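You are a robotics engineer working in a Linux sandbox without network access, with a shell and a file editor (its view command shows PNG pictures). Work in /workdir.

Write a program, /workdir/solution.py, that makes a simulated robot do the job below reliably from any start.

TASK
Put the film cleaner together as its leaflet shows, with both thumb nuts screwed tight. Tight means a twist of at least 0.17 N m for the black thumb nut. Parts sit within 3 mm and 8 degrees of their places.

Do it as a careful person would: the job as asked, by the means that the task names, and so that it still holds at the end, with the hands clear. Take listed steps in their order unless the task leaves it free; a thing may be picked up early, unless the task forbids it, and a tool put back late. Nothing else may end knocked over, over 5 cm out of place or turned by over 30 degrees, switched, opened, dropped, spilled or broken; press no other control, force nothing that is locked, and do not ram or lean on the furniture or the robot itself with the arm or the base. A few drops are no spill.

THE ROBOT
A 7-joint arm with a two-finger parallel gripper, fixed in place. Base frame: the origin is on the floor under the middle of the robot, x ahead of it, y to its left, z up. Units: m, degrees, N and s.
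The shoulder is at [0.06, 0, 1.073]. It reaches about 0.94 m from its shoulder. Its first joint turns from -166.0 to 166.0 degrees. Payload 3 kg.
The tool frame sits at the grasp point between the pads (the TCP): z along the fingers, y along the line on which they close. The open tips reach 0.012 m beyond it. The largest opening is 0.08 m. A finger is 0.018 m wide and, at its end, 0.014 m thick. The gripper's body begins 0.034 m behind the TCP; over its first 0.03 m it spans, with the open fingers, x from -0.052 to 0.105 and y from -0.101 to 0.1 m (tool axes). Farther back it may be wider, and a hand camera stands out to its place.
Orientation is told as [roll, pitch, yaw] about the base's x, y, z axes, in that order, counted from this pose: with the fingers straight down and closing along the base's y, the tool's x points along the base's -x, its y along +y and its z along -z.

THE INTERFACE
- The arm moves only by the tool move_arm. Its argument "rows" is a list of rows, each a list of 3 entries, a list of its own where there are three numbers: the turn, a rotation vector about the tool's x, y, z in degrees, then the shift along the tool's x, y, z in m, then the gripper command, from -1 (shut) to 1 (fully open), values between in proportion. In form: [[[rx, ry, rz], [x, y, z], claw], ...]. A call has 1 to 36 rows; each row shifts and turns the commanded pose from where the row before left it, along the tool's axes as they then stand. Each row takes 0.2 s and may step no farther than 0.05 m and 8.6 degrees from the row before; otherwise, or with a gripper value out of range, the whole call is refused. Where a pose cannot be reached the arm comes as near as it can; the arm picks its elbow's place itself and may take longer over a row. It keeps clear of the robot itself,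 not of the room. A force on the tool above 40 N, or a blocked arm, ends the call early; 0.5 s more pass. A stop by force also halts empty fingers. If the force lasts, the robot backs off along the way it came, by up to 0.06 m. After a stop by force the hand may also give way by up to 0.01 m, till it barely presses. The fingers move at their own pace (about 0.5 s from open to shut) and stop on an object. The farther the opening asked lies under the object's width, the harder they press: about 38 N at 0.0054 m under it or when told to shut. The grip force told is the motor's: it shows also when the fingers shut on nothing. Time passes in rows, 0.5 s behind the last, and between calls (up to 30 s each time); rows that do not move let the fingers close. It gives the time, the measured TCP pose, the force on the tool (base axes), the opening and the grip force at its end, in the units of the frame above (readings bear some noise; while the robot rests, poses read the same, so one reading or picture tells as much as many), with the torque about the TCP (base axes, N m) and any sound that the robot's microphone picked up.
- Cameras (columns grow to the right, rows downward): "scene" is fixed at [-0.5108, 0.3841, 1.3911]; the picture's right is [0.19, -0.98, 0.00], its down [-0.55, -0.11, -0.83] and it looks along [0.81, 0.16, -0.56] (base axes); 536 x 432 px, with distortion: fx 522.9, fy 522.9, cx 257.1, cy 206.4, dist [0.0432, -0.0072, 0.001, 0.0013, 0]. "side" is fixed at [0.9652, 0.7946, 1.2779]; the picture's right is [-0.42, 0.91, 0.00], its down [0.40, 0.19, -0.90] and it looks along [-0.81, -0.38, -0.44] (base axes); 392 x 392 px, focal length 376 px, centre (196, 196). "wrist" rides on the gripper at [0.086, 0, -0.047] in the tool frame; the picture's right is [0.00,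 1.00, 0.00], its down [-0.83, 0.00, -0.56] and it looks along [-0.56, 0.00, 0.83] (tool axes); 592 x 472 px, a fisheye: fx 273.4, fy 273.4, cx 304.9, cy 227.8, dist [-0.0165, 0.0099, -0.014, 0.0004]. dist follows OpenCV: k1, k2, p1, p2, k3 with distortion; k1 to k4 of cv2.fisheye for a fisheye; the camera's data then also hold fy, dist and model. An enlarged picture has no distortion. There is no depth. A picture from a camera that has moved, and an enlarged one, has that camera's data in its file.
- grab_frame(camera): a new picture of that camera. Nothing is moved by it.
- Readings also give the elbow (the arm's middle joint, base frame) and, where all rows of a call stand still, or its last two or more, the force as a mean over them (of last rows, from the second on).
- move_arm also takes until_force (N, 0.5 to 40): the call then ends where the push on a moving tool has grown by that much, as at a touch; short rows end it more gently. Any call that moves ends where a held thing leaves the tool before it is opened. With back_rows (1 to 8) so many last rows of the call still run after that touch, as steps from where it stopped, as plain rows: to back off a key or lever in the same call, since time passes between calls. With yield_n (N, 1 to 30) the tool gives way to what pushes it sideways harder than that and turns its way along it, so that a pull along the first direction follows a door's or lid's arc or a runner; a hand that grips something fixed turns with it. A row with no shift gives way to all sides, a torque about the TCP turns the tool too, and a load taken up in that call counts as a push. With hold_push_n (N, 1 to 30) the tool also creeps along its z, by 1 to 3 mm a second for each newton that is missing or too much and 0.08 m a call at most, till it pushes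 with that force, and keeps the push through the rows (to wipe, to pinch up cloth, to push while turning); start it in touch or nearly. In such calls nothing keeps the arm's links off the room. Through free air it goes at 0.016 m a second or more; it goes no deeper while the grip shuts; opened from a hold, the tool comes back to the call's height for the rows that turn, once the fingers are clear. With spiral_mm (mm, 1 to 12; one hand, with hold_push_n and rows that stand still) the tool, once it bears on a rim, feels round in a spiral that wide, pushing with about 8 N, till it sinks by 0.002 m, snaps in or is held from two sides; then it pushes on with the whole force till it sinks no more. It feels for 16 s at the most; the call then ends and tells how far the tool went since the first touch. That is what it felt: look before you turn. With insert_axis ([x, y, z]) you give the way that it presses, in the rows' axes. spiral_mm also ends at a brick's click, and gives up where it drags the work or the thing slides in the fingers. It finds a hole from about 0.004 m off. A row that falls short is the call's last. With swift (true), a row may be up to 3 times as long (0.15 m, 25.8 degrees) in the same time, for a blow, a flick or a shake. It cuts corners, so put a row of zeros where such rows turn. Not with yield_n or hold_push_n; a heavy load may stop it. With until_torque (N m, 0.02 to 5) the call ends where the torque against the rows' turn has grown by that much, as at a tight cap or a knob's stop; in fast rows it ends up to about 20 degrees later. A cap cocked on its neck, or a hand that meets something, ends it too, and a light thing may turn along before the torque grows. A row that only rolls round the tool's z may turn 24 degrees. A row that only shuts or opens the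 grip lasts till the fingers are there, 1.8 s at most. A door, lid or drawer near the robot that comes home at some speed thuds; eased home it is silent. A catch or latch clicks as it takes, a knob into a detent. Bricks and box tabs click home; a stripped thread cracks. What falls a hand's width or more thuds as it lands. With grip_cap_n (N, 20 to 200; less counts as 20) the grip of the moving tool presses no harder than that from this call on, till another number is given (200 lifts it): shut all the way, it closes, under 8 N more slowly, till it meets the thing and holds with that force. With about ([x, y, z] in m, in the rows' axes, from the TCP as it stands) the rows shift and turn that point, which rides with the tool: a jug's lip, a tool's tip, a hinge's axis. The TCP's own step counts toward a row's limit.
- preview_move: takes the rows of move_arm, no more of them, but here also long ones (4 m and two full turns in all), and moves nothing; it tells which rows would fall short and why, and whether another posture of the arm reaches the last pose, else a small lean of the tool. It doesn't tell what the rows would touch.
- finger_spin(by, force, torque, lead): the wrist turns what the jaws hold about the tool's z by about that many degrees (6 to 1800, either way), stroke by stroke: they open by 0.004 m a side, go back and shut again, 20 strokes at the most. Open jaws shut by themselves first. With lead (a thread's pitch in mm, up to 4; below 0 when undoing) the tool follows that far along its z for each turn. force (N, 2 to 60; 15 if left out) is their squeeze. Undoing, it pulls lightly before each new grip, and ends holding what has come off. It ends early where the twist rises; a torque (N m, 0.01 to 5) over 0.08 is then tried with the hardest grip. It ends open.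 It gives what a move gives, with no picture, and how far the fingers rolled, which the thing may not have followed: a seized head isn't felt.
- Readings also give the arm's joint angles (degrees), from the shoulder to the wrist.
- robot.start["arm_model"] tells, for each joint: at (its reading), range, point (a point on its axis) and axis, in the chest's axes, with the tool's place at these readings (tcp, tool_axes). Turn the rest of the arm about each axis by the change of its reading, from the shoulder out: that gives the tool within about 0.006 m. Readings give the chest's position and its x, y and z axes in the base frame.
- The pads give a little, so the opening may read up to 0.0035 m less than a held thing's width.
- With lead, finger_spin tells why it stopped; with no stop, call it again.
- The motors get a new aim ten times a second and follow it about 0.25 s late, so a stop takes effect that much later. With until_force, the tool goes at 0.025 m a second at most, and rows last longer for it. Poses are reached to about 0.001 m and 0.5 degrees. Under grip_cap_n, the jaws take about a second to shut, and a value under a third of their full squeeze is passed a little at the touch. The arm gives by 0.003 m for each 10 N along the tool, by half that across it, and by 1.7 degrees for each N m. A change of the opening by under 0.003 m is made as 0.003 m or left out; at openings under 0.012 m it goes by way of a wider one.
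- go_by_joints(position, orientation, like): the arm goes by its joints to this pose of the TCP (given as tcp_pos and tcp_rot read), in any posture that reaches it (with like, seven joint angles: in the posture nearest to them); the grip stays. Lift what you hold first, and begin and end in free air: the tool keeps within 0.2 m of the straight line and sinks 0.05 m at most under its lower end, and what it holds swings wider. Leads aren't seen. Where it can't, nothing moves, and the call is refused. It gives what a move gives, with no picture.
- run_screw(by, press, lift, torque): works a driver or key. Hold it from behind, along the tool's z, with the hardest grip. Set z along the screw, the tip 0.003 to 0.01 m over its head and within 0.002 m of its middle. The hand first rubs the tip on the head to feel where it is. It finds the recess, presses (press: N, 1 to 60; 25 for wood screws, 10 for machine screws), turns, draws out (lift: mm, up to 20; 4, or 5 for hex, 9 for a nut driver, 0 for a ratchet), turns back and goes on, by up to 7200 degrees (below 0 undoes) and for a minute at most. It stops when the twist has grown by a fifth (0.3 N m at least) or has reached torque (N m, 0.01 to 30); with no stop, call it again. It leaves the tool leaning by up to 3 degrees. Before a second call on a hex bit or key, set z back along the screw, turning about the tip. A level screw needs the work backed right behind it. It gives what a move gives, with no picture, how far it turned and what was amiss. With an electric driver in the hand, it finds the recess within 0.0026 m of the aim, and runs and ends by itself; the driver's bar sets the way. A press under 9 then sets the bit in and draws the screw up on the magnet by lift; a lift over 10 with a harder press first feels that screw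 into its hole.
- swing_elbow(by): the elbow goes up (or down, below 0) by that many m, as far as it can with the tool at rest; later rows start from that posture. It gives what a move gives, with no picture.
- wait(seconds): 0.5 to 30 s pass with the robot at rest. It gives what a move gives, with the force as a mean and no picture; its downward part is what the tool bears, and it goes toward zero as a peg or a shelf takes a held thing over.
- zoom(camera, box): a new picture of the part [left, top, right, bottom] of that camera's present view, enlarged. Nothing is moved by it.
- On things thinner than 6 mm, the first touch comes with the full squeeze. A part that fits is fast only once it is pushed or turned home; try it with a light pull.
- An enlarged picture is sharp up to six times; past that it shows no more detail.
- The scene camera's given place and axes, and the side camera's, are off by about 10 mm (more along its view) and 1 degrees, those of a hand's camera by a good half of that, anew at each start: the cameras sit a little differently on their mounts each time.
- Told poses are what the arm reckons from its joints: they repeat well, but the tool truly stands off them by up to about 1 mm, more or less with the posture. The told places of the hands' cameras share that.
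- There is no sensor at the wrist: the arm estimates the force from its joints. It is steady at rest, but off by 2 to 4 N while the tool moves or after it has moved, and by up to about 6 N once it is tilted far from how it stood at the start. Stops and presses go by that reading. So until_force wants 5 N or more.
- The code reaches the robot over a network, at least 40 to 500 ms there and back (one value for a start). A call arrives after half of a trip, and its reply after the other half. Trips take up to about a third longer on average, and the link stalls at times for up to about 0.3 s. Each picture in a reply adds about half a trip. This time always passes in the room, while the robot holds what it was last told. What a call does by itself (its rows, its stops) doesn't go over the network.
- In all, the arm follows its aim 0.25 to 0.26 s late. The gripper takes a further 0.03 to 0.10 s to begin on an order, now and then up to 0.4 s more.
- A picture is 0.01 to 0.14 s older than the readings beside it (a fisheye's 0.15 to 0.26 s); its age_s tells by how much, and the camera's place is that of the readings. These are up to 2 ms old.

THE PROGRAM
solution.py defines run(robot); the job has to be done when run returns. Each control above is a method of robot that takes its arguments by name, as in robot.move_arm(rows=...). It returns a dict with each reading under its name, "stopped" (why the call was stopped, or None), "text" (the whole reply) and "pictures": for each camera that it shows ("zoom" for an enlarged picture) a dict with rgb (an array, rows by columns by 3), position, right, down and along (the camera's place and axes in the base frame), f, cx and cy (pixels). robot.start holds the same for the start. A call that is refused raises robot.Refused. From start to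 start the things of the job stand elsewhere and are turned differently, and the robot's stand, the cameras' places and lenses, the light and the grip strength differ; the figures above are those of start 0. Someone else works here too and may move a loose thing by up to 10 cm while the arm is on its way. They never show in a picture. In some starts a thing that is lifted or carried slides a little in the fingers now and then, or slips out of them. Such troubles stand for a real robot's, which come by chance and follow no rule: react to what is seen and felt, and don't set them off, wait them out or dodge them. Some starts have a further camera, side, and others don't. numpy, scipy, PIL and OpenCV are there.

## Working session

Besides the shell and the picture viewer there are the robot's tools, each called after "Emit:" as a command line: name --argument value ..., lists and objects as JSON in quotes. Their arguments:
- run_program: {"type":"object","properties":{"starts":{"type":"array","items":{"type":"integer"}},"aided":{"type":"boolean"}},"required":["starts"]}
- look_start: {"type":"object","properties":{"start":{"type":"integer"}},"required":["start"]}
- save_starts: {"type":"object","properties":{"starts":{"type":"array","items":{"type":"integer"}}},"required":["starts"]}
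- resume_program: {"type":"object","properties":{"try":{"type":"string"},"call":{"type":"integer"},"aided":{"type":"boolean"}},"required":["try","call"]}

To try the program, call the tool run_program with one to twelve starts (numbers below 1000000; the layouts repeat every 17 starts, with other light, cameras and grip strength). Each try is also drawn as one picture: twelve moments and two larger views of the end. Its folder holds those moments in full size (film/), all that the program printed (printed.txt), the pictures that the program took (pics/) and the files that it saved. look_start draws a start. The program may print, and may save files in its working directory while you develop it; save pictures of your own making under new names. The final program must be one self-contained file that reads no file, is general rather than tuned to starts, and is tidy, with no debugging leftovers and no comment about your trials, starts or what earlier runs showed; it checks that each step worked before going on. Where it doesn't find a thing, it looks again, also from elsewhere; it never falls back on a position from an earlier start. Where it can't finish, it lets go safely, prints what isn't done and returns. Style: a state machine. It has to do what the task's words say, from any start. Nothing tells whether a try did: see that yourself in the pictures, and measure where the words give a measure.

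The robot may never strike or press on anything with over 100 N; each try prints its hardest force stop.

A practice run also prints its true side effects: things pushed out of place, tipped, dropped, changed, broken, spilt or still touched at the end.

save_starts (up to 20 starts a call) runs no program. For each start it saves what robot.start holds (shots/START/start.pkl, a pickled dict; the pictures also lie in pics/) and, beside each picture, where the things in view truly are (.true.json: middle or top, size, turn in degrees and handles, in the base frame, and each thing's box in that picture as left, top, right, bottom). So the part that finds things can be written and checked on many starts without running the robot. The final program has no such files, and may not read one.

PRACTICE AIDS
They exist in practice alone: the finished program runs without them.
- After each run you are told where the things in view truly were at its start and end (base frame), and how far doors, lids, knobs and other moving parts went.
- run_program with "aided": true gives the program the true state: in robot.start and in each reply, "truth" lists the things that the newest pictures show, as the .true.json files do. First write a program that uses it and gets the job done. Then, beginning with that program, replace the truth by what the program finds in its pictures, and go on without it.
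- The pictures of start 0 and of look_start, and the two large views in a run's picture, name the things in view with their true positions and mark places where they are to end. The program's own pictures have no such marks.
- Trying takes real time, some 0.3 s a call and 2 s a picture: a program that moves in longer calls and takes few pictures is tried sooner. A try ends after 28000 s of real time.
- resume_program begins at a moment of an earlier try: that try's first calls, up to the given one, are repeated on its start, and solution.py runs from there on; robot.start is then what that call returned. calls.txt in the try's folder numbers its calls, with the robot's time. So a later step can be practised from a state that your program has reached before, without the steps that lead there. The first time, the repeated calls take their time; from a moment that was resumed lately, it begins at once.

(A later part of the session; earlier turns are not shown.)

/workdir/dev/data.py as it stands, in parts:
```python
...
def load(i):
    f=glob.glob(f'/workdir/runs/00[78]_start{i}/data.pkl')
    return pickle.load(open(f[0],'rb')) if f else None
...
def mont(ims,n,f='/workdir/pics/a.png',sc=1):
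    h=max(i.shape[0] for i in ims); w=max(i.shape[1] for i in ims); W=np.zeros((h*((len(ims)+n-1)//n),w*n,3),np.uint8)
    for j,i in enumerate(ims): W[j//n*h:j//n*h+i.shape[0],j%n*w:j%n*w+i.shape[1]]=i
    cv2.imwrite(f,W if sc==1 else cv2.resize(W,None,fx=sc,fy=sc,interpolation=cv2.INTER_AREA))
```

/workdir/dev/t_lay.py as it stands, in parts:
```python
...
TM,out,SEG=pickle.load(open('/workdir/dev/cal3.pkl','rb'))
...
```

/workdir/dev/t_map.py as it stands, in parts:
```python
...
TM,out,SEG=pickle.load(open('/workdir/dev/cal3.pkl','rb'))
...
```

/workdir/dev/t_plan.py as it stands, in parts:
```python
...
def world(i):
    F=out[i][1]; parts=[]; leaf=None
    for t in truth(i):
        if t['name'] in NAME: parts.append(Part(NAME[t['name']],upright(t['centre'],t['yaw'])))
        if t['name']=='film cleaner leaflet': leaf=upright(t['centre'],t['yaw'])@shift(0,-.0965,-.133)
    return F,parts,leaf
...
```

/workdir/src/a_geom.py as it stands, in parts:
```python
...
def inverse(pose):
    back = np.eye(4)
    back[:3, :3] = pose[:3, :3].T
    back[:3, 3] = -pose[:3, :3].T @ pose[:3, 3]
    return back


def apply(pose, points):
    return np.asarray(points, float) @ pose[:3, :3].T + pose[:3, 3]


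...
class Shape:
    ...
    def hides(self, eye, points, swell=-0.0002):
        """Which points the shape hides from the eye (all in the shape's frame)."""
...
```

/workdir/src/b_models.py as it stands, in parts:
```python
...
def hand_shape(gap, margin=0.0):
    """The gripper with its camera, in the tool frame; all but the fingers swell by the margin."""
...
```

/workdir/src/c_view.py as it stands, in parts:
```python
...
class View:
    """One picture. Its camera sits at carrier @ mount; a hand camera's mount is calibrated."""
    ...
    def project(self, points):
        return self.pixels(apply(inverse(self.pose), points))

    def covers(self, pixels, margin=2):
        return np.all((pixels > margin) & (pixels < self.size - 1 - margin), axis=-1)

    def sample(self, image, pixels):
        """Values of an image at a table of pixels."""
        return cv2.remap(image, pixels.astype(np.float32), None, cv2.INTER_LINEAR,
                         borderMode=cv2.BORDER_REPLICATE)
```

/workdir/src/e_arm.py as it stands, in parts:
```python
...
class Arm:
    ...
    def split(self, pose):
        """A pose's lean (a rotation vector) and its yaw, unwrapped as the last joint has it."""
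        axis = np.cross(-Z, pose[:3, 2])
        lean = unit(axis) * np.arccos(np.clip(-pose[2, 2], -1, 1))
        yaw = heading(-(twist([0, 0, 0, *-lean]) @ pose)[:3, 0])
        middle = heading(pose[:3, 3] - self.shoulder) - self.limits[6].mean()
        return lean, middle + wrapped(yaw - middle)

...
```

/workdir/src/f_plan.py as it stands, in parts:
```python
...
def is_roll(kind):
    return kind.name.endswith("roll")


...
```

```bash
cd /workdir && for f in t_cal0 t_cal3 t_frame0 t_lay t_map t_plan t_leaf; do echo "#### $f"; cat dev/$f.py; done; cat dev/mont.py; ls runs; ls shots/0 shots/0/pics; cat solution.py
```

```text
#### t_cal0
exec(open('/workdir/dev/data.py').read())
src=open('/workdir/dev/t_frame0.py').read(); exec(src[src.index('def band'):src.index('for i in range(17)')].replace('s=.004; g=np.arange(-.9,.9,s); XX,YY=np.meshgrid(g,g)','s=.002; g=np.arange(-.25,.25,s); XX,YY=np.meshgrid(g+B[0,3],g+B[1,3])').replace('-36,37','-72,73').replace('range(0,180,6)','(np.arange(-9,10,1.5)+heading(B[:,0]))'))
Ms=[]
for i in range(17):
    d=load(i)
    if d: Ms+=[inverse(toolpose(e['reading']))@campose(e['pic']) for e in d['D']]
TM=np.mean(Ms,0); TM[:3,:3]=Rotation.from_matrix(TM[:3,:3]).as_matrix(); print(TM.round(5),np.std(Ms,0)[:3].max(0))
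out={}
for i in range(17):
    d=load(i)
    if not d: continue
    mount=TM.copy(); V={e['tag']:View(e['pic'],mount,TM,e['gap']) for e in d['D']}; B=d['B']
    _,x,y,yaw=cands(V['s0'])[0]; F=upright([x,y,.74],yaw)
    def go(tags,reaches,sp):
        global F
        S=[(V[t],FRAME,lambda c,v=V[t]: inverse(v.carrier@mount@twist(c[:6]))@F@twist([*c[6:9],0,0,c[9]])) for t in tags]
        c,s=fit(S,sp,reaches); mount[:]=mount@twist(c[:6]); F=F@twist([*c[6:9],0,0,c[9]]); return round(s,2)
    t0=time.time()
    s=[go(['s0','s2','c0','c1','c2'],[.012,.012,.008,.008,.006,.004,.004,.003,.002],[.003]*3+[.006]*3+[.01,.01,.002,.03]),
       go(['s0','s1','s2','c0z','c1z','c2z'],[.003,.002,.002,.001,.001,.0007,.0007],[.003]*3+[.01]*3+[.01,.01,.005,.03])]
    D=inverse(TM)@mount
    print(i,s,F[:3,3],round(heading(F[:,0]),2),(D[:3,3]*1000).round(1),rotation_between(TM,mount).round(2),round(time.time()-t0,1))
    out[i]=(mount,F)
    if i==0: mont([draw(V[t],[(FRAME,F)]) for t in('c0z','c1z','c2z')],3)
pickle.dump((TM,out),open('/workdir/dev/cal.pkl','wb'))
#### t_cal3
exec(open('/workdir/dev/data.py').read())
TM,out=pickle.load(open('/workdir/dev/cal1.pkl','rb')); Q=pickle.load(open('/workdir/dev/fq.pkl','rb'))
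VS={i:{e['tag']:View(e['pic'],out[i][0],TM,e['gap']) for e in load(i)['D']} for i in out}
eye=out[0][0][:3,3]
for k in Q: Q[k]=eye+(Q[k]+[0,.02,0]-eye)*1.04-[0,.02,0]
Q['T']=Q['A']*[1,0,1]+[0,.002,0]; Q['U']=Q['D']*[1,0,1]+[0,.001,0]
LN=['AB','CD','TA','EF','GH','UD']
class Lines:
    def __init__(s,segs):
        s.p=np.vstack([np.linspace(a,b,14)[1:-1] for a,b in segs]); s.t=np.repeat([unit(b-a) for a,b in segs],12,0)
    def outline(s,eye): return s.p,s.t,s.t*0
def lines(gap,seg): return Lines([[(p+[0,gap/2,0])*[1,sg,1] for p in ab] for ab in seg for sg in(-1,1)])
SEG=np.array([[Q[a],Q[b]] for a,b in LN])
for it in range(4):
    for n in range(len(SEG)):
        ab=SEG[n]; t=unit(ab[1]-ab[0]); u=unit(np.cross(t,[.3,.2,.9] if abs(t[2])<.7 else X)); w=np.cross(t,u); mid=ab.mean(0)
        sh=Lines([ab-mid]); S=[]
        def pl(c): return shift(*mid)@twist([*(c[0]*u+c[1]*w),*(c[2]*u+c[3]*w)])
        for i in out:
            for tg in('f1','s1','c0'):
                v=VS[i][tg]
                for sg in(-1,1): S.append((v,sh,lambda c,v=v,sg=sg: inverse(v.mount)@np.diag([1,sg,1,1.])@shift(0,v.gap/2)@pl(c)))
        c,s=fit(S,[.003,.003,.03,.03],[.002,.0015,.001] if it==0 else [.001,.0007]); SEG[n]=apply(pl(c),ab-mid)
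        if it==3: print(LN[n],(SEG[n]*1000).round(2).tolist(),round(s,2))
    dz=[]
    for i in out:
        mount,F=out[i]
        S=[(VS[i][t],FRAME,lambda c,v=VS[i][t]: inverse(v.carrier@mount@twist(c[:6]))@F@twist([*c[6:9],0,0,c[9]])) for t in['s0','s2','c0z','c1z','c2z']]
        if it>0: S+=[(VS[i]['f1'],lines(.04,SEG),lambda c: inverse(mount@twist(c[:6])))]*8
        c,s=fit(S,[.003]*3+[.01]*3+[.01,.01,.003 if it else 1e-5,.03],[.002,.001,.001,.0007]); mount[:]=mount@twist(c[:6]); F[:]=F@twist([*c[6:9],0,0,c[9]])
        dz.append(F[2,3]-.74)
    print((np.array(dz)*1000).round(1),np.mean(dz))
pickle.dump((TM,out,SEG),open('/workdir/dev/cal3.pkl','wb'))
mont([draw(VS[i]['f1'],[(lines(.04,SEG),VS[i]['f1'].carrier)])[150:500] for i in(0,7,8,9,13,16)],3)
#### t_frame0
import sys,pickle
exec(open('/workdir/src/a_geom.py').read()+open('/workdir/src/c_view.py').read())
def band(v,a,b,c,d): return np.clip(np.minimum((v-a)/(b-a),(d-v)/(d-c)),0,1)
def cands(v):
    s=.004; g=np.arange(-.9,.9,s); XX,YY=np.meshgrid(g,g)
    uv=v.project(np.stack([XX,YY,np.full_like(XX,.75)],-1))
    L=v.sample(v.log,uv); ok=v.covers(uv)
    f=(band(L[...,2]-L[...,0],.1,.25,.6,.85)*band(L[...,1]-L[...,0],.03,.1,.4,.6)*ok).astype(np.float32)
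    k=np.arange(-36,37)*s; KX,KY=np.meshgrid(k,k); best=np.zeros_like(f); ang=best.copy()
    for a in range(0,180,6):
        c,sn=np.cos(np.radians(a)),np.sin(np.radians(a)); d=np.maximum(np.abs(KX*c+KY*sn)-.104,np.abs(-KX*sn+KY*c)-.038)
        i=d<0; o=(d>.002)&(d<.025); K=(i/i.sum()-o/o.sum()).astype(np.float32)
        r=cv2.filter2D(f,-1,K); ang[r>best]=a; best=np.maximum(best,r)
    out=[]
    for _ in range(2):
        j=np.unravel_index(best.argmax(),best.shape); out.append((round(float(best[j]),2),round(XX[j],3),round(YY[j],3),int(ang[j])))
        best[np.hypot(XX-XX[j],YY-YY[j])<.1]=0
    return out
for i in range(17):
    s=pickle.load(open(f'/workdir/shots/{i}/start.pkl','rb'))
    print(i,*[(k,*[tuple(map(float,c)) for c in cands(View(p))]) for k,p in s['pictures'].items()])
#### t_lay
exec(open('/workdir/dev/data.py').read())
import json
TM,out,SEG=pickle.load(open('/workdir/dev/cal3.pkl','rb'))
def truth(i):
    T={}
    for f in glob.glob(f'/workdir/shots/{i}/pics/*.true.json'):
        for t in json.load(open(f))['things']: T[(t['name'],tuple(t['centre']))]=t
    d=load(i)
    if d:
        for e in d['D']:
            tt=e['truth']
            if tt:
                for t in (tt if isinstance(tt,list) else sum([v['things'] if isinstance(v,dict) else v for v in tt.values()],[])): T[(t['name'],tuple(t['centre']))]=t
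    return list(T.values())
if __name__=='__main__':
    ims=[]
    for i in out:
        F=out[i][1]; im=np.full((330,420,3),255,np.uint8)
        def P(p): return np.round(np.c_[(np.array(p)[:,0]+.3)*560,(.33-np.array(p)[:,1])*560]).astype(np.int32)
        def R(x0,x1,y0,y1,c,T=np.eye(4),fill=True):
            q=P(apply(T,[[x0,y0,0],[x1,y0,0],[x1,y1,0],[x0,y1,0]]))
            cv2.fillPoly(im,[q],c) if fill else None; cv2.polylines(im,[q],True,(0,0,0))
        R(-.104,.104,-.0376,.0376,(160,120,90)); R(.143,.277,-.077,.108,(200,215,220)); R(.31,.35,.01,.1,(200,215,220)); R(-.257,-.19,-.007,.168,(200,215,220)); R(-.252,-.221,-.165,-.025,(200,215,220))
        sh=apply(inverse(F),[.06,0,1.07]); cv2.circle(im,tuple(map(int,P([sh])[0])),int(.79*560),(0,0,255))
        for t in sorted(truth(i),key=lambda t:t['centre'][2]):
            T=inverse(F)@upright(t['centre'],t['yaw']); s=np.array(t['size'])/2
            c={'white':(255,255,255),'blue':(255,80,0),'red':(0,0,255),'yellow':(0,220,255),'black':(0,0,0)}.get(t['name'].split()[0])
            if c is None: print(i,t['name'],T[:3,3],heading(T[:3,0]),t['size']); continue
            R(-s[0],s[0],-s[1],s[1],c,T)
            if abs(T[2,3]-s[2])>.002: cv2.putText(im,'%d'%round(1000*(T[2,3]-s[2])),tuple(map(int,P([T[:3,3]])[0])),0,.45,(0,140,0),2)
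        cv2.putText(im,str(i),(5,20),0,.7,(0,0,0)); ims.append(im)
    mont(ims,4)
#### t_map
exec(open('/workdir/dev/data.py').read())
import json
TM,out,SEG=pickle.load(open('/workdir/dev/cal3.pkl','rb'))
def rect(v,F,x0,x1,y0,y1,z,s,g=.02):
    XX,YY=np.meshgrid(np.arange(x0,x1,s),np.arange(y1,y0,-s))
    o=v.sample(v.rgb,v.project(apply(F,np.stack([XX,YY,np.full_like(XX,z)],-1))))
    o=np.clip(o[...,::-1]*1.15,0,255).astype(np.uint8).copy()
    for x in np.arange(np.ceil(x0/g)*g,x1,g):
        u=int(round((x-x0)/s)); cv2.putText(o,'%d'%round(x*1000),(u-8,10),0,.33,(0,0,255))
        for y in np.arange(np.ceil(y0/g)*g,y1,g):
            w=int(round((y1-y)/s)); cv2.circle(o,(u,w),1,(0,0,255),-1); cv2.putText(o,'%d'%round(y*1000),(0,w+3),0,.33,(0,0,255))
    return o
def fview(run,name,i,gap=.08):
    p=json.load(open(f'/workdir/runs/{run}/pics/{name}.json')); p['rgb']=cv2.imread(f'/workdir/runs/{run}/pics/{name}.png')[...,::-1]
    return View(p,out[i][0],TM,gap)
def ray(v,uv):
    d=np.r_[(np.array(uv)-v.centre)/v.f,1]
    if v.lens=='fisheye':
        td=np.hypot(*d[:2]); t=td
        for _ in range(10): t=td/np.polyval([*v.dist[::-1],1],t*t)
        d=np.r_[np.sin(t)*d[:2]/td,np.cos(t)]
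    return v.pose[:3,:3]@unit(d)
def tri(obs,F=np.eye(4)):
    A=np.zeros((3,3));b=np.zeros(3)
    for v,uv in obs:
        d=ray(v,uv);M=np.eye(3)-np.outer(d,d);A+=M;b+=M@v.eye
    return (apply(inverse(F),np.linalg.solve(A,b))*1000).round(1)
def onz(v,uv,z,F):
    d=ray(v,uv); return (apply(inverse(F),v.eye+d*(F[2,3]+z-v.eye[2])/d[2])*1000).round(1)
if __name__=='__main__':
    V={e['tag']:View(e['pic'],out[0][0],TM,e['gap']) for e in load(0)['D']}; F=out[0][1]
    mont([rect(V['s1'],F,.12,.44,-.13,.17,0,.0005),rect(V['s2'],F,.12,.44,-.13,.17,0.024,.0005),rect(V['c1'],F,-.36,-.12,-.20,.20,0.003,.000667)],3)
#### t_plan
exec(open('/workdir/dev/t_lay.py').read().split("if __name__")[0])
NAME={'white adhesive roll':WHITE_ROLL,'blue tacky roll':BLUE_ROLL,'red pressure block':BLOCK,'yellow bridge':BRIDGE,'black thumb nut':NUT}
def world(i):
    F=out[i][1]; parts=[]; leaf=None
    for t in truth(i):
        if t['name'] in NAME: parts.append(Part(NAME[t['name']],upright(t['centre'],t['yaw'])))
        if t['name']=='film cleaner leaflet': leaf=upright(t['centre'],t['yaw'])@shift(0,-.0965,-.133)
    return F,parts,leaf
def desc(F,T):
    T=inverse(F)@T; return f'p={(T[:3,3]*1000).round()} z={T[:3,2].round(2)} cam={T[:3,0].round(2)}'
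if __name__=='__main__':
  for i in map(int,sys.argv[1:]):
    class R: start=load(i)['start']
    a=Arm(R); F,parts,leaf=world(i); fixed=[(FRAME,F),(FITTINGS,F),(LEAFLET,leaf)]
    print('== layout',i)
    for n,step in enumerate(STEPS):
        t0=time.time(); res=[]
        for p in [p for p in parts if p.kind is step.kind]:
            sp=Space(a,F,fixed+[(q.kind.shape,q.pose) for q in parts if q is not p])
            if sp.holds_down(p): print('  covered'); continue
            best=None; gs=list(itertools.islice(sp.grasps(p),12))
            for g in gs:
                pl=sp.seating(step,g.hold,g.width)
                if pl and (best is None or g.cost+pl.cost<best[0]): best=(g.cost+pl.cost,p,g,pl)
            if best: res.append(best)
            elif gs:
                spots=list(itertools.islice(sp.free_spots(p.kind),24)); pl=sp.setting_down(p.kind,gs[0].hold,gs[0].width,0,spots); res.append((10+gs[0].cost,p,gs[0],pl))
            else: print('  NO GRASP',p.kind.name,apply(inverse(F),p.pose[:3,3]))
        if not res: print(n,'FAIL'); continue
        c,p,g,pl=min(res,key=lambda r:r[0]); parts=[q for q in parts if q is not p]; fixed.append((step.kind.shape,F@step.pose))
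        print(n,step.kind.name,f'c={c:.1f} gap+{(g.gap-g.width)*1000:.0f} hold',(g.hold[:3,3]*1000).round(),'pick',desc(F,p.pose@g.hold),'| put',pl and desc(F,pl.down),f'{time.time()-t0:.1f}s')
#### t_leaf
exec(open('/workdir/dev/t_map.py').read().split("if __name__")[0])
exec(open('/workdir/dev/t_plan.py').read().split("if __name__ ==")[0].split("if __name__=='__main__':\n  for")[0])
ims=[]
for i in (11,0,3,7):
    V={e['tag']:View(e['pic'],out[i][0],TM,e['gap']) for e in load(i)['D']}; F,parts,leaf=world(i)
    print(i,(inverse(F)@leaf)[:3,3])
    ims+= [draw(V[t],[(LEAFLET,leaf),(FITTINGS,F)]+[(p.kind.shape,p.pose) for p in parts]) for t in('s1','s2','c0')]
mont(ims,3)
class R: start=load(11)['start']
a=Arm(R); F,parts,leaf=world(11); p=[p for p in parts if p.kind is BRIDGE][0]
for nm,th in (('frame',(FRAME,F)),('fit',(FITTINGS,F)),('leaf',(LEAFLET,leaf))):
    sp=Space(a,F,[th]); T=p.pose@downward([-.015,0,.0087],0); print(nm,sp.hand_room(T,.026,.05),sp.within_reach(T))
import sys
from PIL import Image, ImageDraw
out=sys.argv[1]; n=int(sys.argv[2]); sc=float(sys.argv[3]); fs=sys.argv[4:]
ims=[Image.open(f).convert('RGB') for f in fs]
ims=[i.resize((int(i.width*sc),int(i.height*sc)),Image.LANCZOS) for i in ims]
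w=max(i.width for i in ims);h=max(i.height for i in ims)
W=Image.new('RGB',(w*n,h*((len(ims)+n-1)//n)))
for j,im in enumerate(ims):
    ImageDraw.Draw(im).text((2,2),fs[j].split('/')[-1],fill=(255,255,0))
    W.paste(im,((j%n)*w,(j//n)*h))
W.save(out)
002_start0
003_start0
004_start0
005_start0
006_start0
007_start0
007_start1
007_start2
007_start3
007_start4
007_start5
007_start6
007_start7
007_start8
008_start10
008_start11
008_start12
008_start13
008_start14
008_start15
008_start16
008_start9
009_start0
010_start11
011_start9
012_start9
013_start9
014_start9
shots/0:
pics
start.pkl

shots/0/pics:
000_scene.json
000_scene.png
000_scene.true.json
000_side.json
000_side.png
000_side.true.json
000_wrist.json
000_wrist.png
000_wrist.true.json
exec(open('/workdir/dev/x.py').read())
def run(robot):
    F=CAL[9][1]; e=Ex(robot); a=e.a; a.claw=-1.0
    def tr():
        r=robot.grab_frame(camera='wrist')
        for t in r['truth']:
            if 'nut' in t['name'] and t['centre'][2]>.8: print('   nut',apply(inverse(F),t['centre'])*1000,t['yaw'],t['tilt'])
    def tail(): print('  >',a.reading['text'].split('chest axes')[1].split('\n',1)[1:])
    tr()
    a.send(a.still(6),hold_push_n=6,spiral_mm=2,grip_cap_n=200); e.say('spiral',F); tail(); tr()
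    a.send([[[0,0,-15],[0,0,0],-1]]*8,hold_push_n=5); e.say('back',F); tail(); tr()
    a.send([[[0,0,15],[0,0,0],-1]]*18,hold_push_n=5); e.say('fwd',F); tail(); tr()
    r=robot.finger_spin(by=1620,force=20,lead=1.0,torque=.06); a.reading=r; e.say('spin',F); tail(); tr()
    for q in (.06,.06,.06,.1,.14,.17,.2,.25,.3,.35,.4,.5,.6,.8,1.0):
        r=robot.finger_spin(by=120,force=20,lead=1.0,torque=q)
        print(q,r['stopped'],r['fingers rolled'],r['strokes'],r.get('sound'),r['torque'],end=''); tr()
```

View /workdir/start0/pics/000_scene.png

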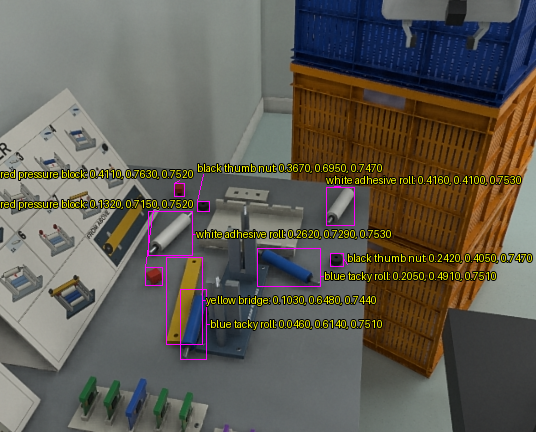

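```bash
cd /workdir && cat > dev/t_show.py <<'EOF'
exec(open('/workdir/dev/data.py').read())
tags=sys.argv[1].split(','); ims=[]
for i in map(int,sys.argv[2:]):
    D={e['tag']:e for e in load(i)['D']}
    ims+=[D[t]['pic']['rgb'][...,::-1] for t in tags]
mont(ims,3)
EOF
python dev/t_show.py s0,s1,s2 0 3 5 && python dev/t_lay.py > /dev/null && cp pics/a.png pics/lay.png && python dev/t_show.py s0,s1,s2 0 3 5; python - <<'EOF'
import pickle
d=pickle.load(open('/workdir/runs/007_start0/data.pkl','rb'))
print(d.keys()); print([ (e['tag'],e['pic']['rgb'].shape) for e in d['D']]); print(d['D'][0].keys()); print(d['D'][0]['truth'])
EOF
```

```text
dict_keys(['B', 'D', 'start'])
[('s0', (472, 592, 3)), ('f0', (592, 592, 3)), ('f1', (592, 592, 3)), ('s1', (472, 592, 3)), ('s2', (472, 592, 3)), ('c0', (472, 592, 3)), ('c0z', (592, 592, 3)), ('c1', (472, 592, 3)), ('c1z', (592, 592, 3)), ('c2', (472, 592, 3)), ('c2z', (592, 592, 3))]
dict_keys(['tag', 'pic', 'gap', 'reading', 'truth'])
[{'name': 'white adhesive roll', 'centre': [0.416, 0.41, 0.753], 'size': [0.144, 0.026, 0.026], 'yaw': 164.0, 'tilt': 6, 'foot_top_z': [0.739, 0.767]}, {'name': 'blue tacky roll', 'centre': [0.205, 0.491, 0.751], 'size': [0.144, 0.022, 0.022], 'yaw': 61.0, 'tilt': 141, 'foot_top_z': [0.735, 0.766]}, {'name': 'blue tacky roll', 'centre': [0.046, 0.614, 0.751], 'size': [0.144, 0.022, 0.022], 'yaw': -174.0, 'tilt': 75, 'foot_top_z': [0.737, 0.764]}, {'name': 'white adhesive roll', 'centre': [0.262, 0.729, 0.753], 'size': [0.144, 0.026, 0.026], 'yaw': 165.0, 'tilt': 6, 'foot_top_z': [0.739, 0.767]}, {'name': 'red pressure block', 'centre': [0.132, 0.715, 0.752], 'size': [0.017, 0.022, 0.024], 'yaw': -130.0, 'tilt': 0, 'foot_top_z': [0.74, 0.764]}, {'name': 'red pressure block', 'centre': [0.411, 0.763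, 0.752], 'size': [0.017, 0.022, 0.024], 'yaw': -79.0, 'tilt': 0, 'foot_top_z': [0.74, 0.764]}, {'name': 'yellow bridge', 'centre': [0.103, 0.648, 0.744], 'size': [0.198, 0.026, 0.008], 'yaw': 8.0, 'tilt': 0, 'foot_top_z': [0.74, 0.748]}, {'name': 'black thumb nut', 'centre': [0.242, 0.405, 0.747], 'size': [0.024, 0.024, 0.015], 'yaw': -66.0, 'tilt': 0, 'foot_top_z': [0.74, 0.755]}, {'name': 'black thumb nut', 'centre': [0.367, 0.695, 0.747], 'size': [0.024, 0.024, 0.015], 'yaw': 90.0, 'tilt': 0, 'foot_top_z': [0.74, 0.755]}, {'name': 'green driver card', 'centre': [-0.122, 0.571, 0.766], 'size': [0.034, 0.008, 0.044], 'yaw': 0.0, 'tilt': 3, 'foot_top_z': [0.744, 0.788]}, {'name': 'green driver card', 'centre': [-0.122, 0.605, 0.766], 'size': [0.034, 0.008, 0.044], 'yaw': 0.0, 'tilt': 3, 'foot_top_z': [0.744, 0.788]}, {'name': 'blue pattern card', 'centre': [-0.122, 0.639, 0.766], 'size': [0.052, 0.008, 0.044], 'yaw': 0.0, 'tilt': 3, 'foot_top_z': [0.744, 0.788]}, {'name': 'purple blade fuse', 'centre': [-0.135, 0.516, 0.755], 'size': [0.019, 0.005, 0.019], 'yaw': 0.0, 'tilt': 0, 'foot_top_z': [0.745, 0.764]}, {'name': 'green driver card', 'centre': [-0.122, 0.673, 0.766], 'size': [0.034, 0.008, 0.044], 'yaw': 0.0, 'tilt': 3, 'foot_top_z': [0.744, 0.788]}, {'name': 'purple blade fuse', 'centre': [-0.135, 0.482, 0.755], 'size': [0.019, 0.005, 0.019], 'yaw': 0.0, 'tilt': 0, 'foot_top_z': [0.745, 0.764]}, {'name': 'purple blade fuse', 'centre': [-0.135, 0.448, 0.755], 'size': [0.019, 0.005, 0.019], 'yaw': 0.0, 'tilt': 0, 'foot_top_z': [0.745, 0.764]}]
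```

View /workdir/pics/a.png

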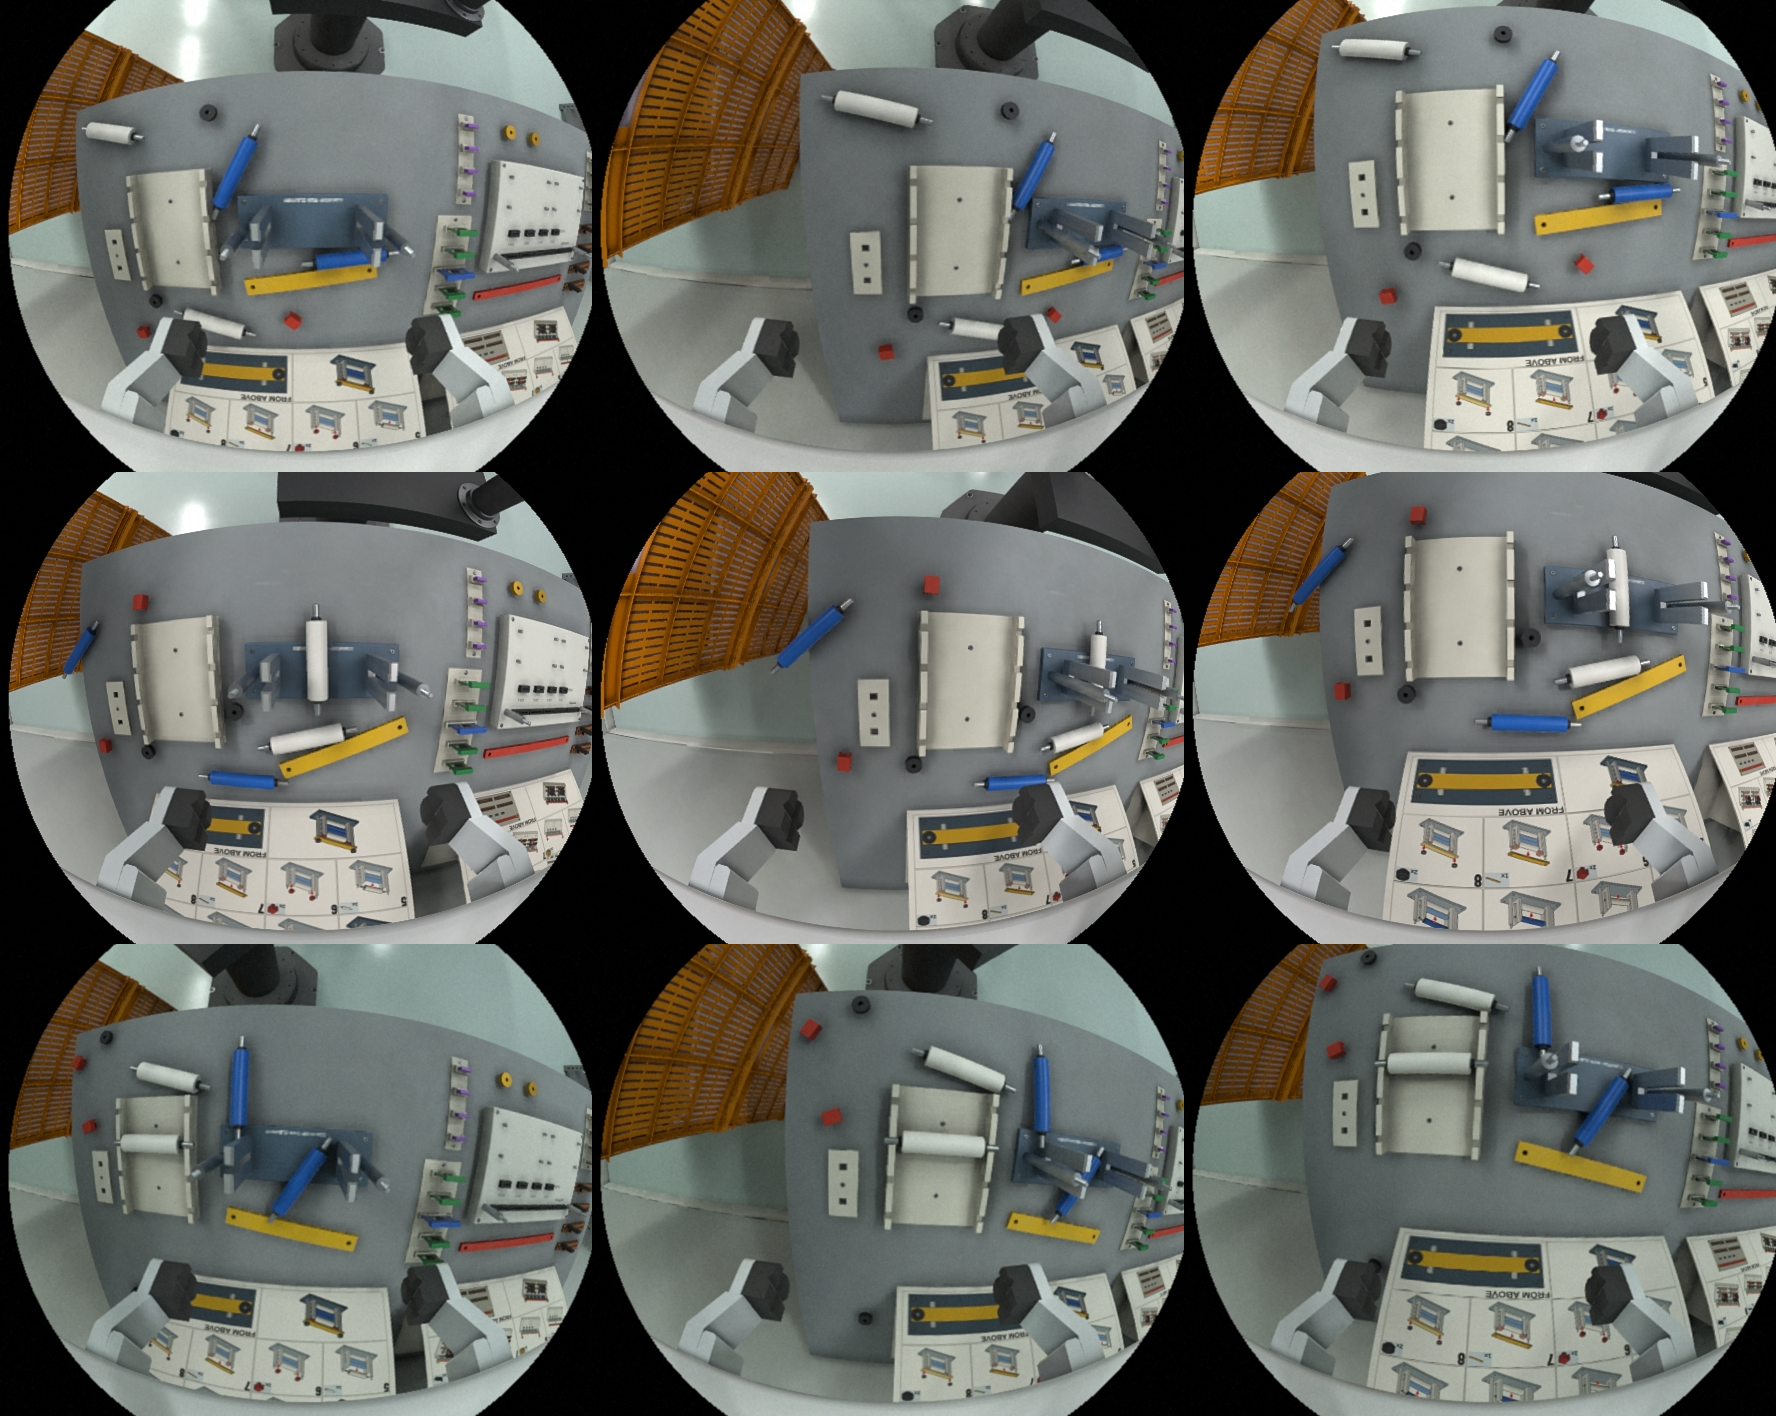

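View /workdir/pics/lay.png

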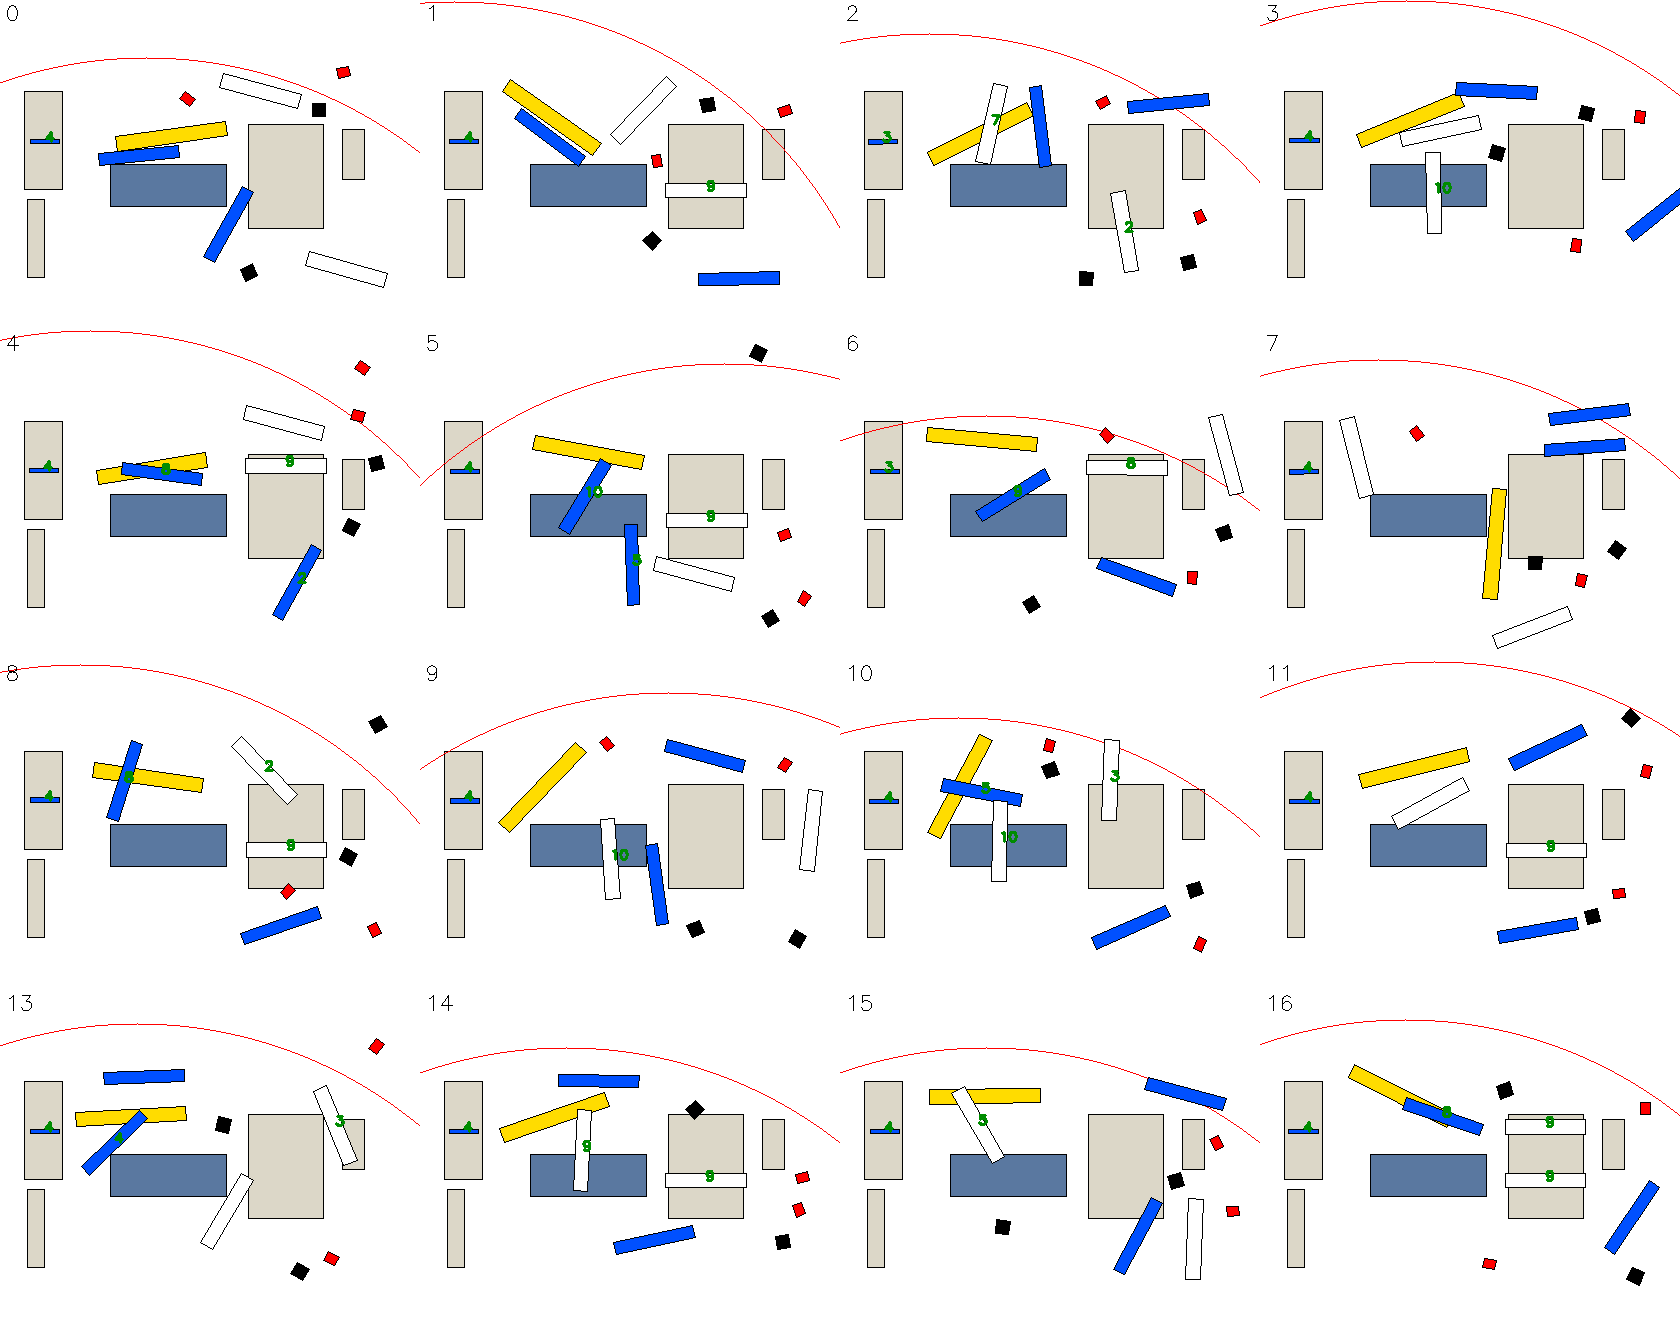

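```bash
cd /workdir && cat > dev/t_col.py <<'EOF'
exec(open('/workdir/dev/t_plan.py').read().split("if __name__=='__main__':\n  for")[0])
def samp(v,img,P):
    uv=v.project(P); ok=v.covers(uv)&~FRAME.hides(apply(inverse(F),v.eye),apply(inverse(F),P))&~hand_shape(round(v.gap,3),.002).hides(v.mount[:3,3],apply(inverse(v.carrier),P))
    return v.sample(img,uv[None])[0][ok]
rng=np.random.default_rng(0)
for i in out:
    F,parts,leaf=world(i); V={e['tag']:View(e['pic'],out[i][0],TM,e['gap']) for e in load(i)['D']}
    S={}
    for tg in('s0','s1','s2'):
        v=V[tg]
        P=apply(F,np.c_[rng.uniform(-.17,.40,3000),rng.uniform(-.2,.19,3000),np.zeros(3000)])
        uv=v.project(P); ok=v.covers(uv); L=v.sample(v.log,uv[None])[0]; t=L-L.mean(1,keepdims=True); ok&=np.abs(t).max(1)<.08
        def basis(uv):
            q=(uv-v.centre)/v.f; r2=(q**2).sum(-1); return np.stack([r2*0+1,q[...,0],q[...,1],r2],-1)
        A=basis(uv[ok]); b=L[ok]; c=np.zeros((4,3)); c[0]=np.median(b,0)
        for wd in(.3,.15,.08,.05):
            w=1/(1+((b-A@c).mean(1)/wd)**2)**2; c=np.linalg.solve(A.T*w@A,A.T*w@b)
        G=np.stack(np.meshgrid(np.arange(v.size[0]),np.arange(v.size[1])),-1); rel=(v.log-basis(G)@c).astype(np.float32)
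        if tg=='s0': c0=c
        def add(n,P): S.setdefault(n,[]).append(samp(v,rel,P))
        add('table',P); add('tray',apply(F,np.c_[rng.uniform(.17,.25,300),rng.uniform(-.07,.1,300),np.full(300,.004)]))
        add('base',apply(F,np.c_[rng.uniform(-.05,.05,300),rng.uniform(-.02,.03,300),np.full(300,.0102)]))
        for p in parts:
            e=p.kind.shape.high*([.6,.12,0] if is_roll(p.kind) else [.6,.6,0]); q=rng.uniform(-1,1,(100,3))*e; q[:,2]=0 if is_roll(p.kind) else p.kind.shape.high[2]
            add(p.kind.colour,apply(p.pose,q))
    s=f'{i:2d} lev{np.exp(c0[0].mean()):.0f} vig{c0[3].mean():.2f} '
    for n in('tray','white','black','base','blue','red','yellow'):
        a=np.vstack(S[n]); m=np.median(a,0); s+=f'| {n[:3]} {m.mean():.2f} {m[0]-m[1]:.2f} {m[2]-m[1]:.2f}'
    print(s)
EOF
python dev/t_col.py
```

```text
 0 lev134 vig-0.20 | tra nan nan nan| whi nan nan nan| bla nan nan nan| bas nan nan nan| blu nan nan nan| red nan nan nan| yel nan nan nan
 1 lev104 vig-0.26 | tra 0.37 0.04 -0.07| whi 0.58 0.04 -0.03| bla -0.74 0.02 0.01| bas -0.41 -0.14 0.13| blu -0.38 -0.62 0.57| red -0.41 0.99 -0.18| yel -0.08 0.24 -1.15
 2 lev110 vig-0.17 | tra 0.32 0.04 -0.07| whi 0.45 0.04 -0.03| bla -0.90 0.00 0.03| bas -0.41 -0.15 0.12| blu -0.37 -0.69 0.60| red -0.51 1.02 -0.16| yel -0.07 0.22 -0.97
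 3 lev136 vig-0.27 | tra 0.39 0.04 -0.06| whi 0.44 0.03 -0.03| bla -0.86 0.01 0.02| bas -0.59 -0.13 0.12| blu -0.27 -0.67 0.57| red -0.42 0.92 -0.16| yel -0.11 0.23 -1.15
 4 lev109 vig-0.34 | tra nan nan nan| whi nan nan nan| bla nan nan nan| bas nan nan nan| blu nan nan nan| red nan nan nan| yel nan nan nan
 5 lev117 vig-0.12 | tra 0.35 0.04 -0.06| whi 0.51 0.03 -0.02| bla -0.73 0.00 0.01| bas -0.46 -0.22 0.21| blu -0.34 -0.48 0.55| red -0.40 0.95 -0.20| yel -0.13 0.23 -1.14
 6 lev125 vig-0.16 | tra nan nan nan| whi nan nan nan| bla nan nan nan| bas nan nan nan| blu nan nan nan| red nan nan nan| yel nan nan nan
 7 lev136 vig-0.22 | tra 0.38 0.04 -0.07| whi 0.44 0.03 -0.03| bla -0.79 0.00 0.02| bas -0.43 -0.14 0.12| blu -0.29 -0.55 0.55| red -0.43 0.98 -0.16| yel -0.09 0.23 -1.09
 8 lev121 vig-0.36 | tra nan nan nan| whi nan nan nan| bla nan nan nan| bas nan nan nan| blu nan nan nan| red nan nan nan| yel nan nan nan
 9 lev116 vig-0.39 | tra 0.44 0.04 -0.07| whi 0.42 0.02 -0.04| bla -0.59 0.03 0.02| bas -0.39 -0.17 0.14| blu -0.18 -0.70 0.57| red -0.33 0.98 -0.18| yel -0.14 0.25 -1.32
10 lev137 vig-0.38 | tra nan nan nan| whi nan nan nan| bla nan nan nan| bas nan nan nan| blu nan nan nan| red nan nan nan| yel nan nan nan
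11 lev117 vig-0.37 | tra 0.36 0.04 -0.06| whi 0.51 0.04 -0.02| bla -0.79 0.01 0.02| bas -0.41 -0.16 0.14| blu -0.21 -0.60 0.53| red -0.37 0.95 -0.16| yel -0.07 0.23 -1.22
13 lev159 vig-0.37 | tra nan nan nan| whi nan nan nan| bla nan nan nan| bas nan nan nan| blu nan nan nan| red nan nan nan| yel nan nan nan
14 lev117 vig-0.09 | tra nan nan nan| whi nan nan nan| bla nan nan nan| bas nan nan nan| blu nan nan nan| red nan nan nan| yel nan nan nan
15 lev124 vig-0.06 | tra nan nan nan| whi nan nan nan| bla nan nan nan| bas nan nan nan| blu nan nan nan| red nan nan nan| yel nan nan nan
16 lev109 vig0.08 | tra nan nan nan| whi nan nan nan| bla nan nan nan| bas nan nan nan| blu nan nan nan| red nan nan nan| yel nan nan nan
numpy/_core/fromnumeric.py:3860: RuntimeWarning: Mean of empty slice.
  return _methods._mean(a, axis=axis, dtype=dtype,
numpy/_core/_methods.py:136: RuntimeWarning: invalid value encountered in divide
  ret = um.true_divide(
```

```bash
cd /workdir && cat > dev/t_col2.py <<'EOF'
exec(open('/workdir/dev/t_plan.py').read().split("if __name__=='__main__':\n  for")[0])
exec(open('/workdir/dev/t_map.py').read().split("TM,out,SEG")[1].split("\n",1)[1].split("if __name__")[0])
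ims=[]
for i in (1,2,6,8,10,13,14,16):
    F,parts,leaf=world(i); V={e['tag']:View(e['pic'],out[i][0],TM,e['gap']) for e in load(i)['D']}
    v=V['s1']; XX,YY=np.meshgrid(np.arange(.1,.4,.001),np.arange(.2,-.16,-.001)); uv=v.project(apply(F,np.stack([XX,YY,XX*0+.02],-1)))
    ims.append(np.clip(v.sample(v.rgb,uv)[...,::-1],0,255).astype(np.uint8))
    L=cv2.GaussianBlur(v.log,(0,0),1.5); t=v.sample(L[...,0]-L[...,2],uv)
    ims.append(cv2.applyColorMap(np.clip((t+.05)/.2*255,0,255).astype(np.uint8),cv2.COLORMAP_JET))
mont(ims,6)
EOF
python dev/t_col2.py
```

```text
(no output)
```

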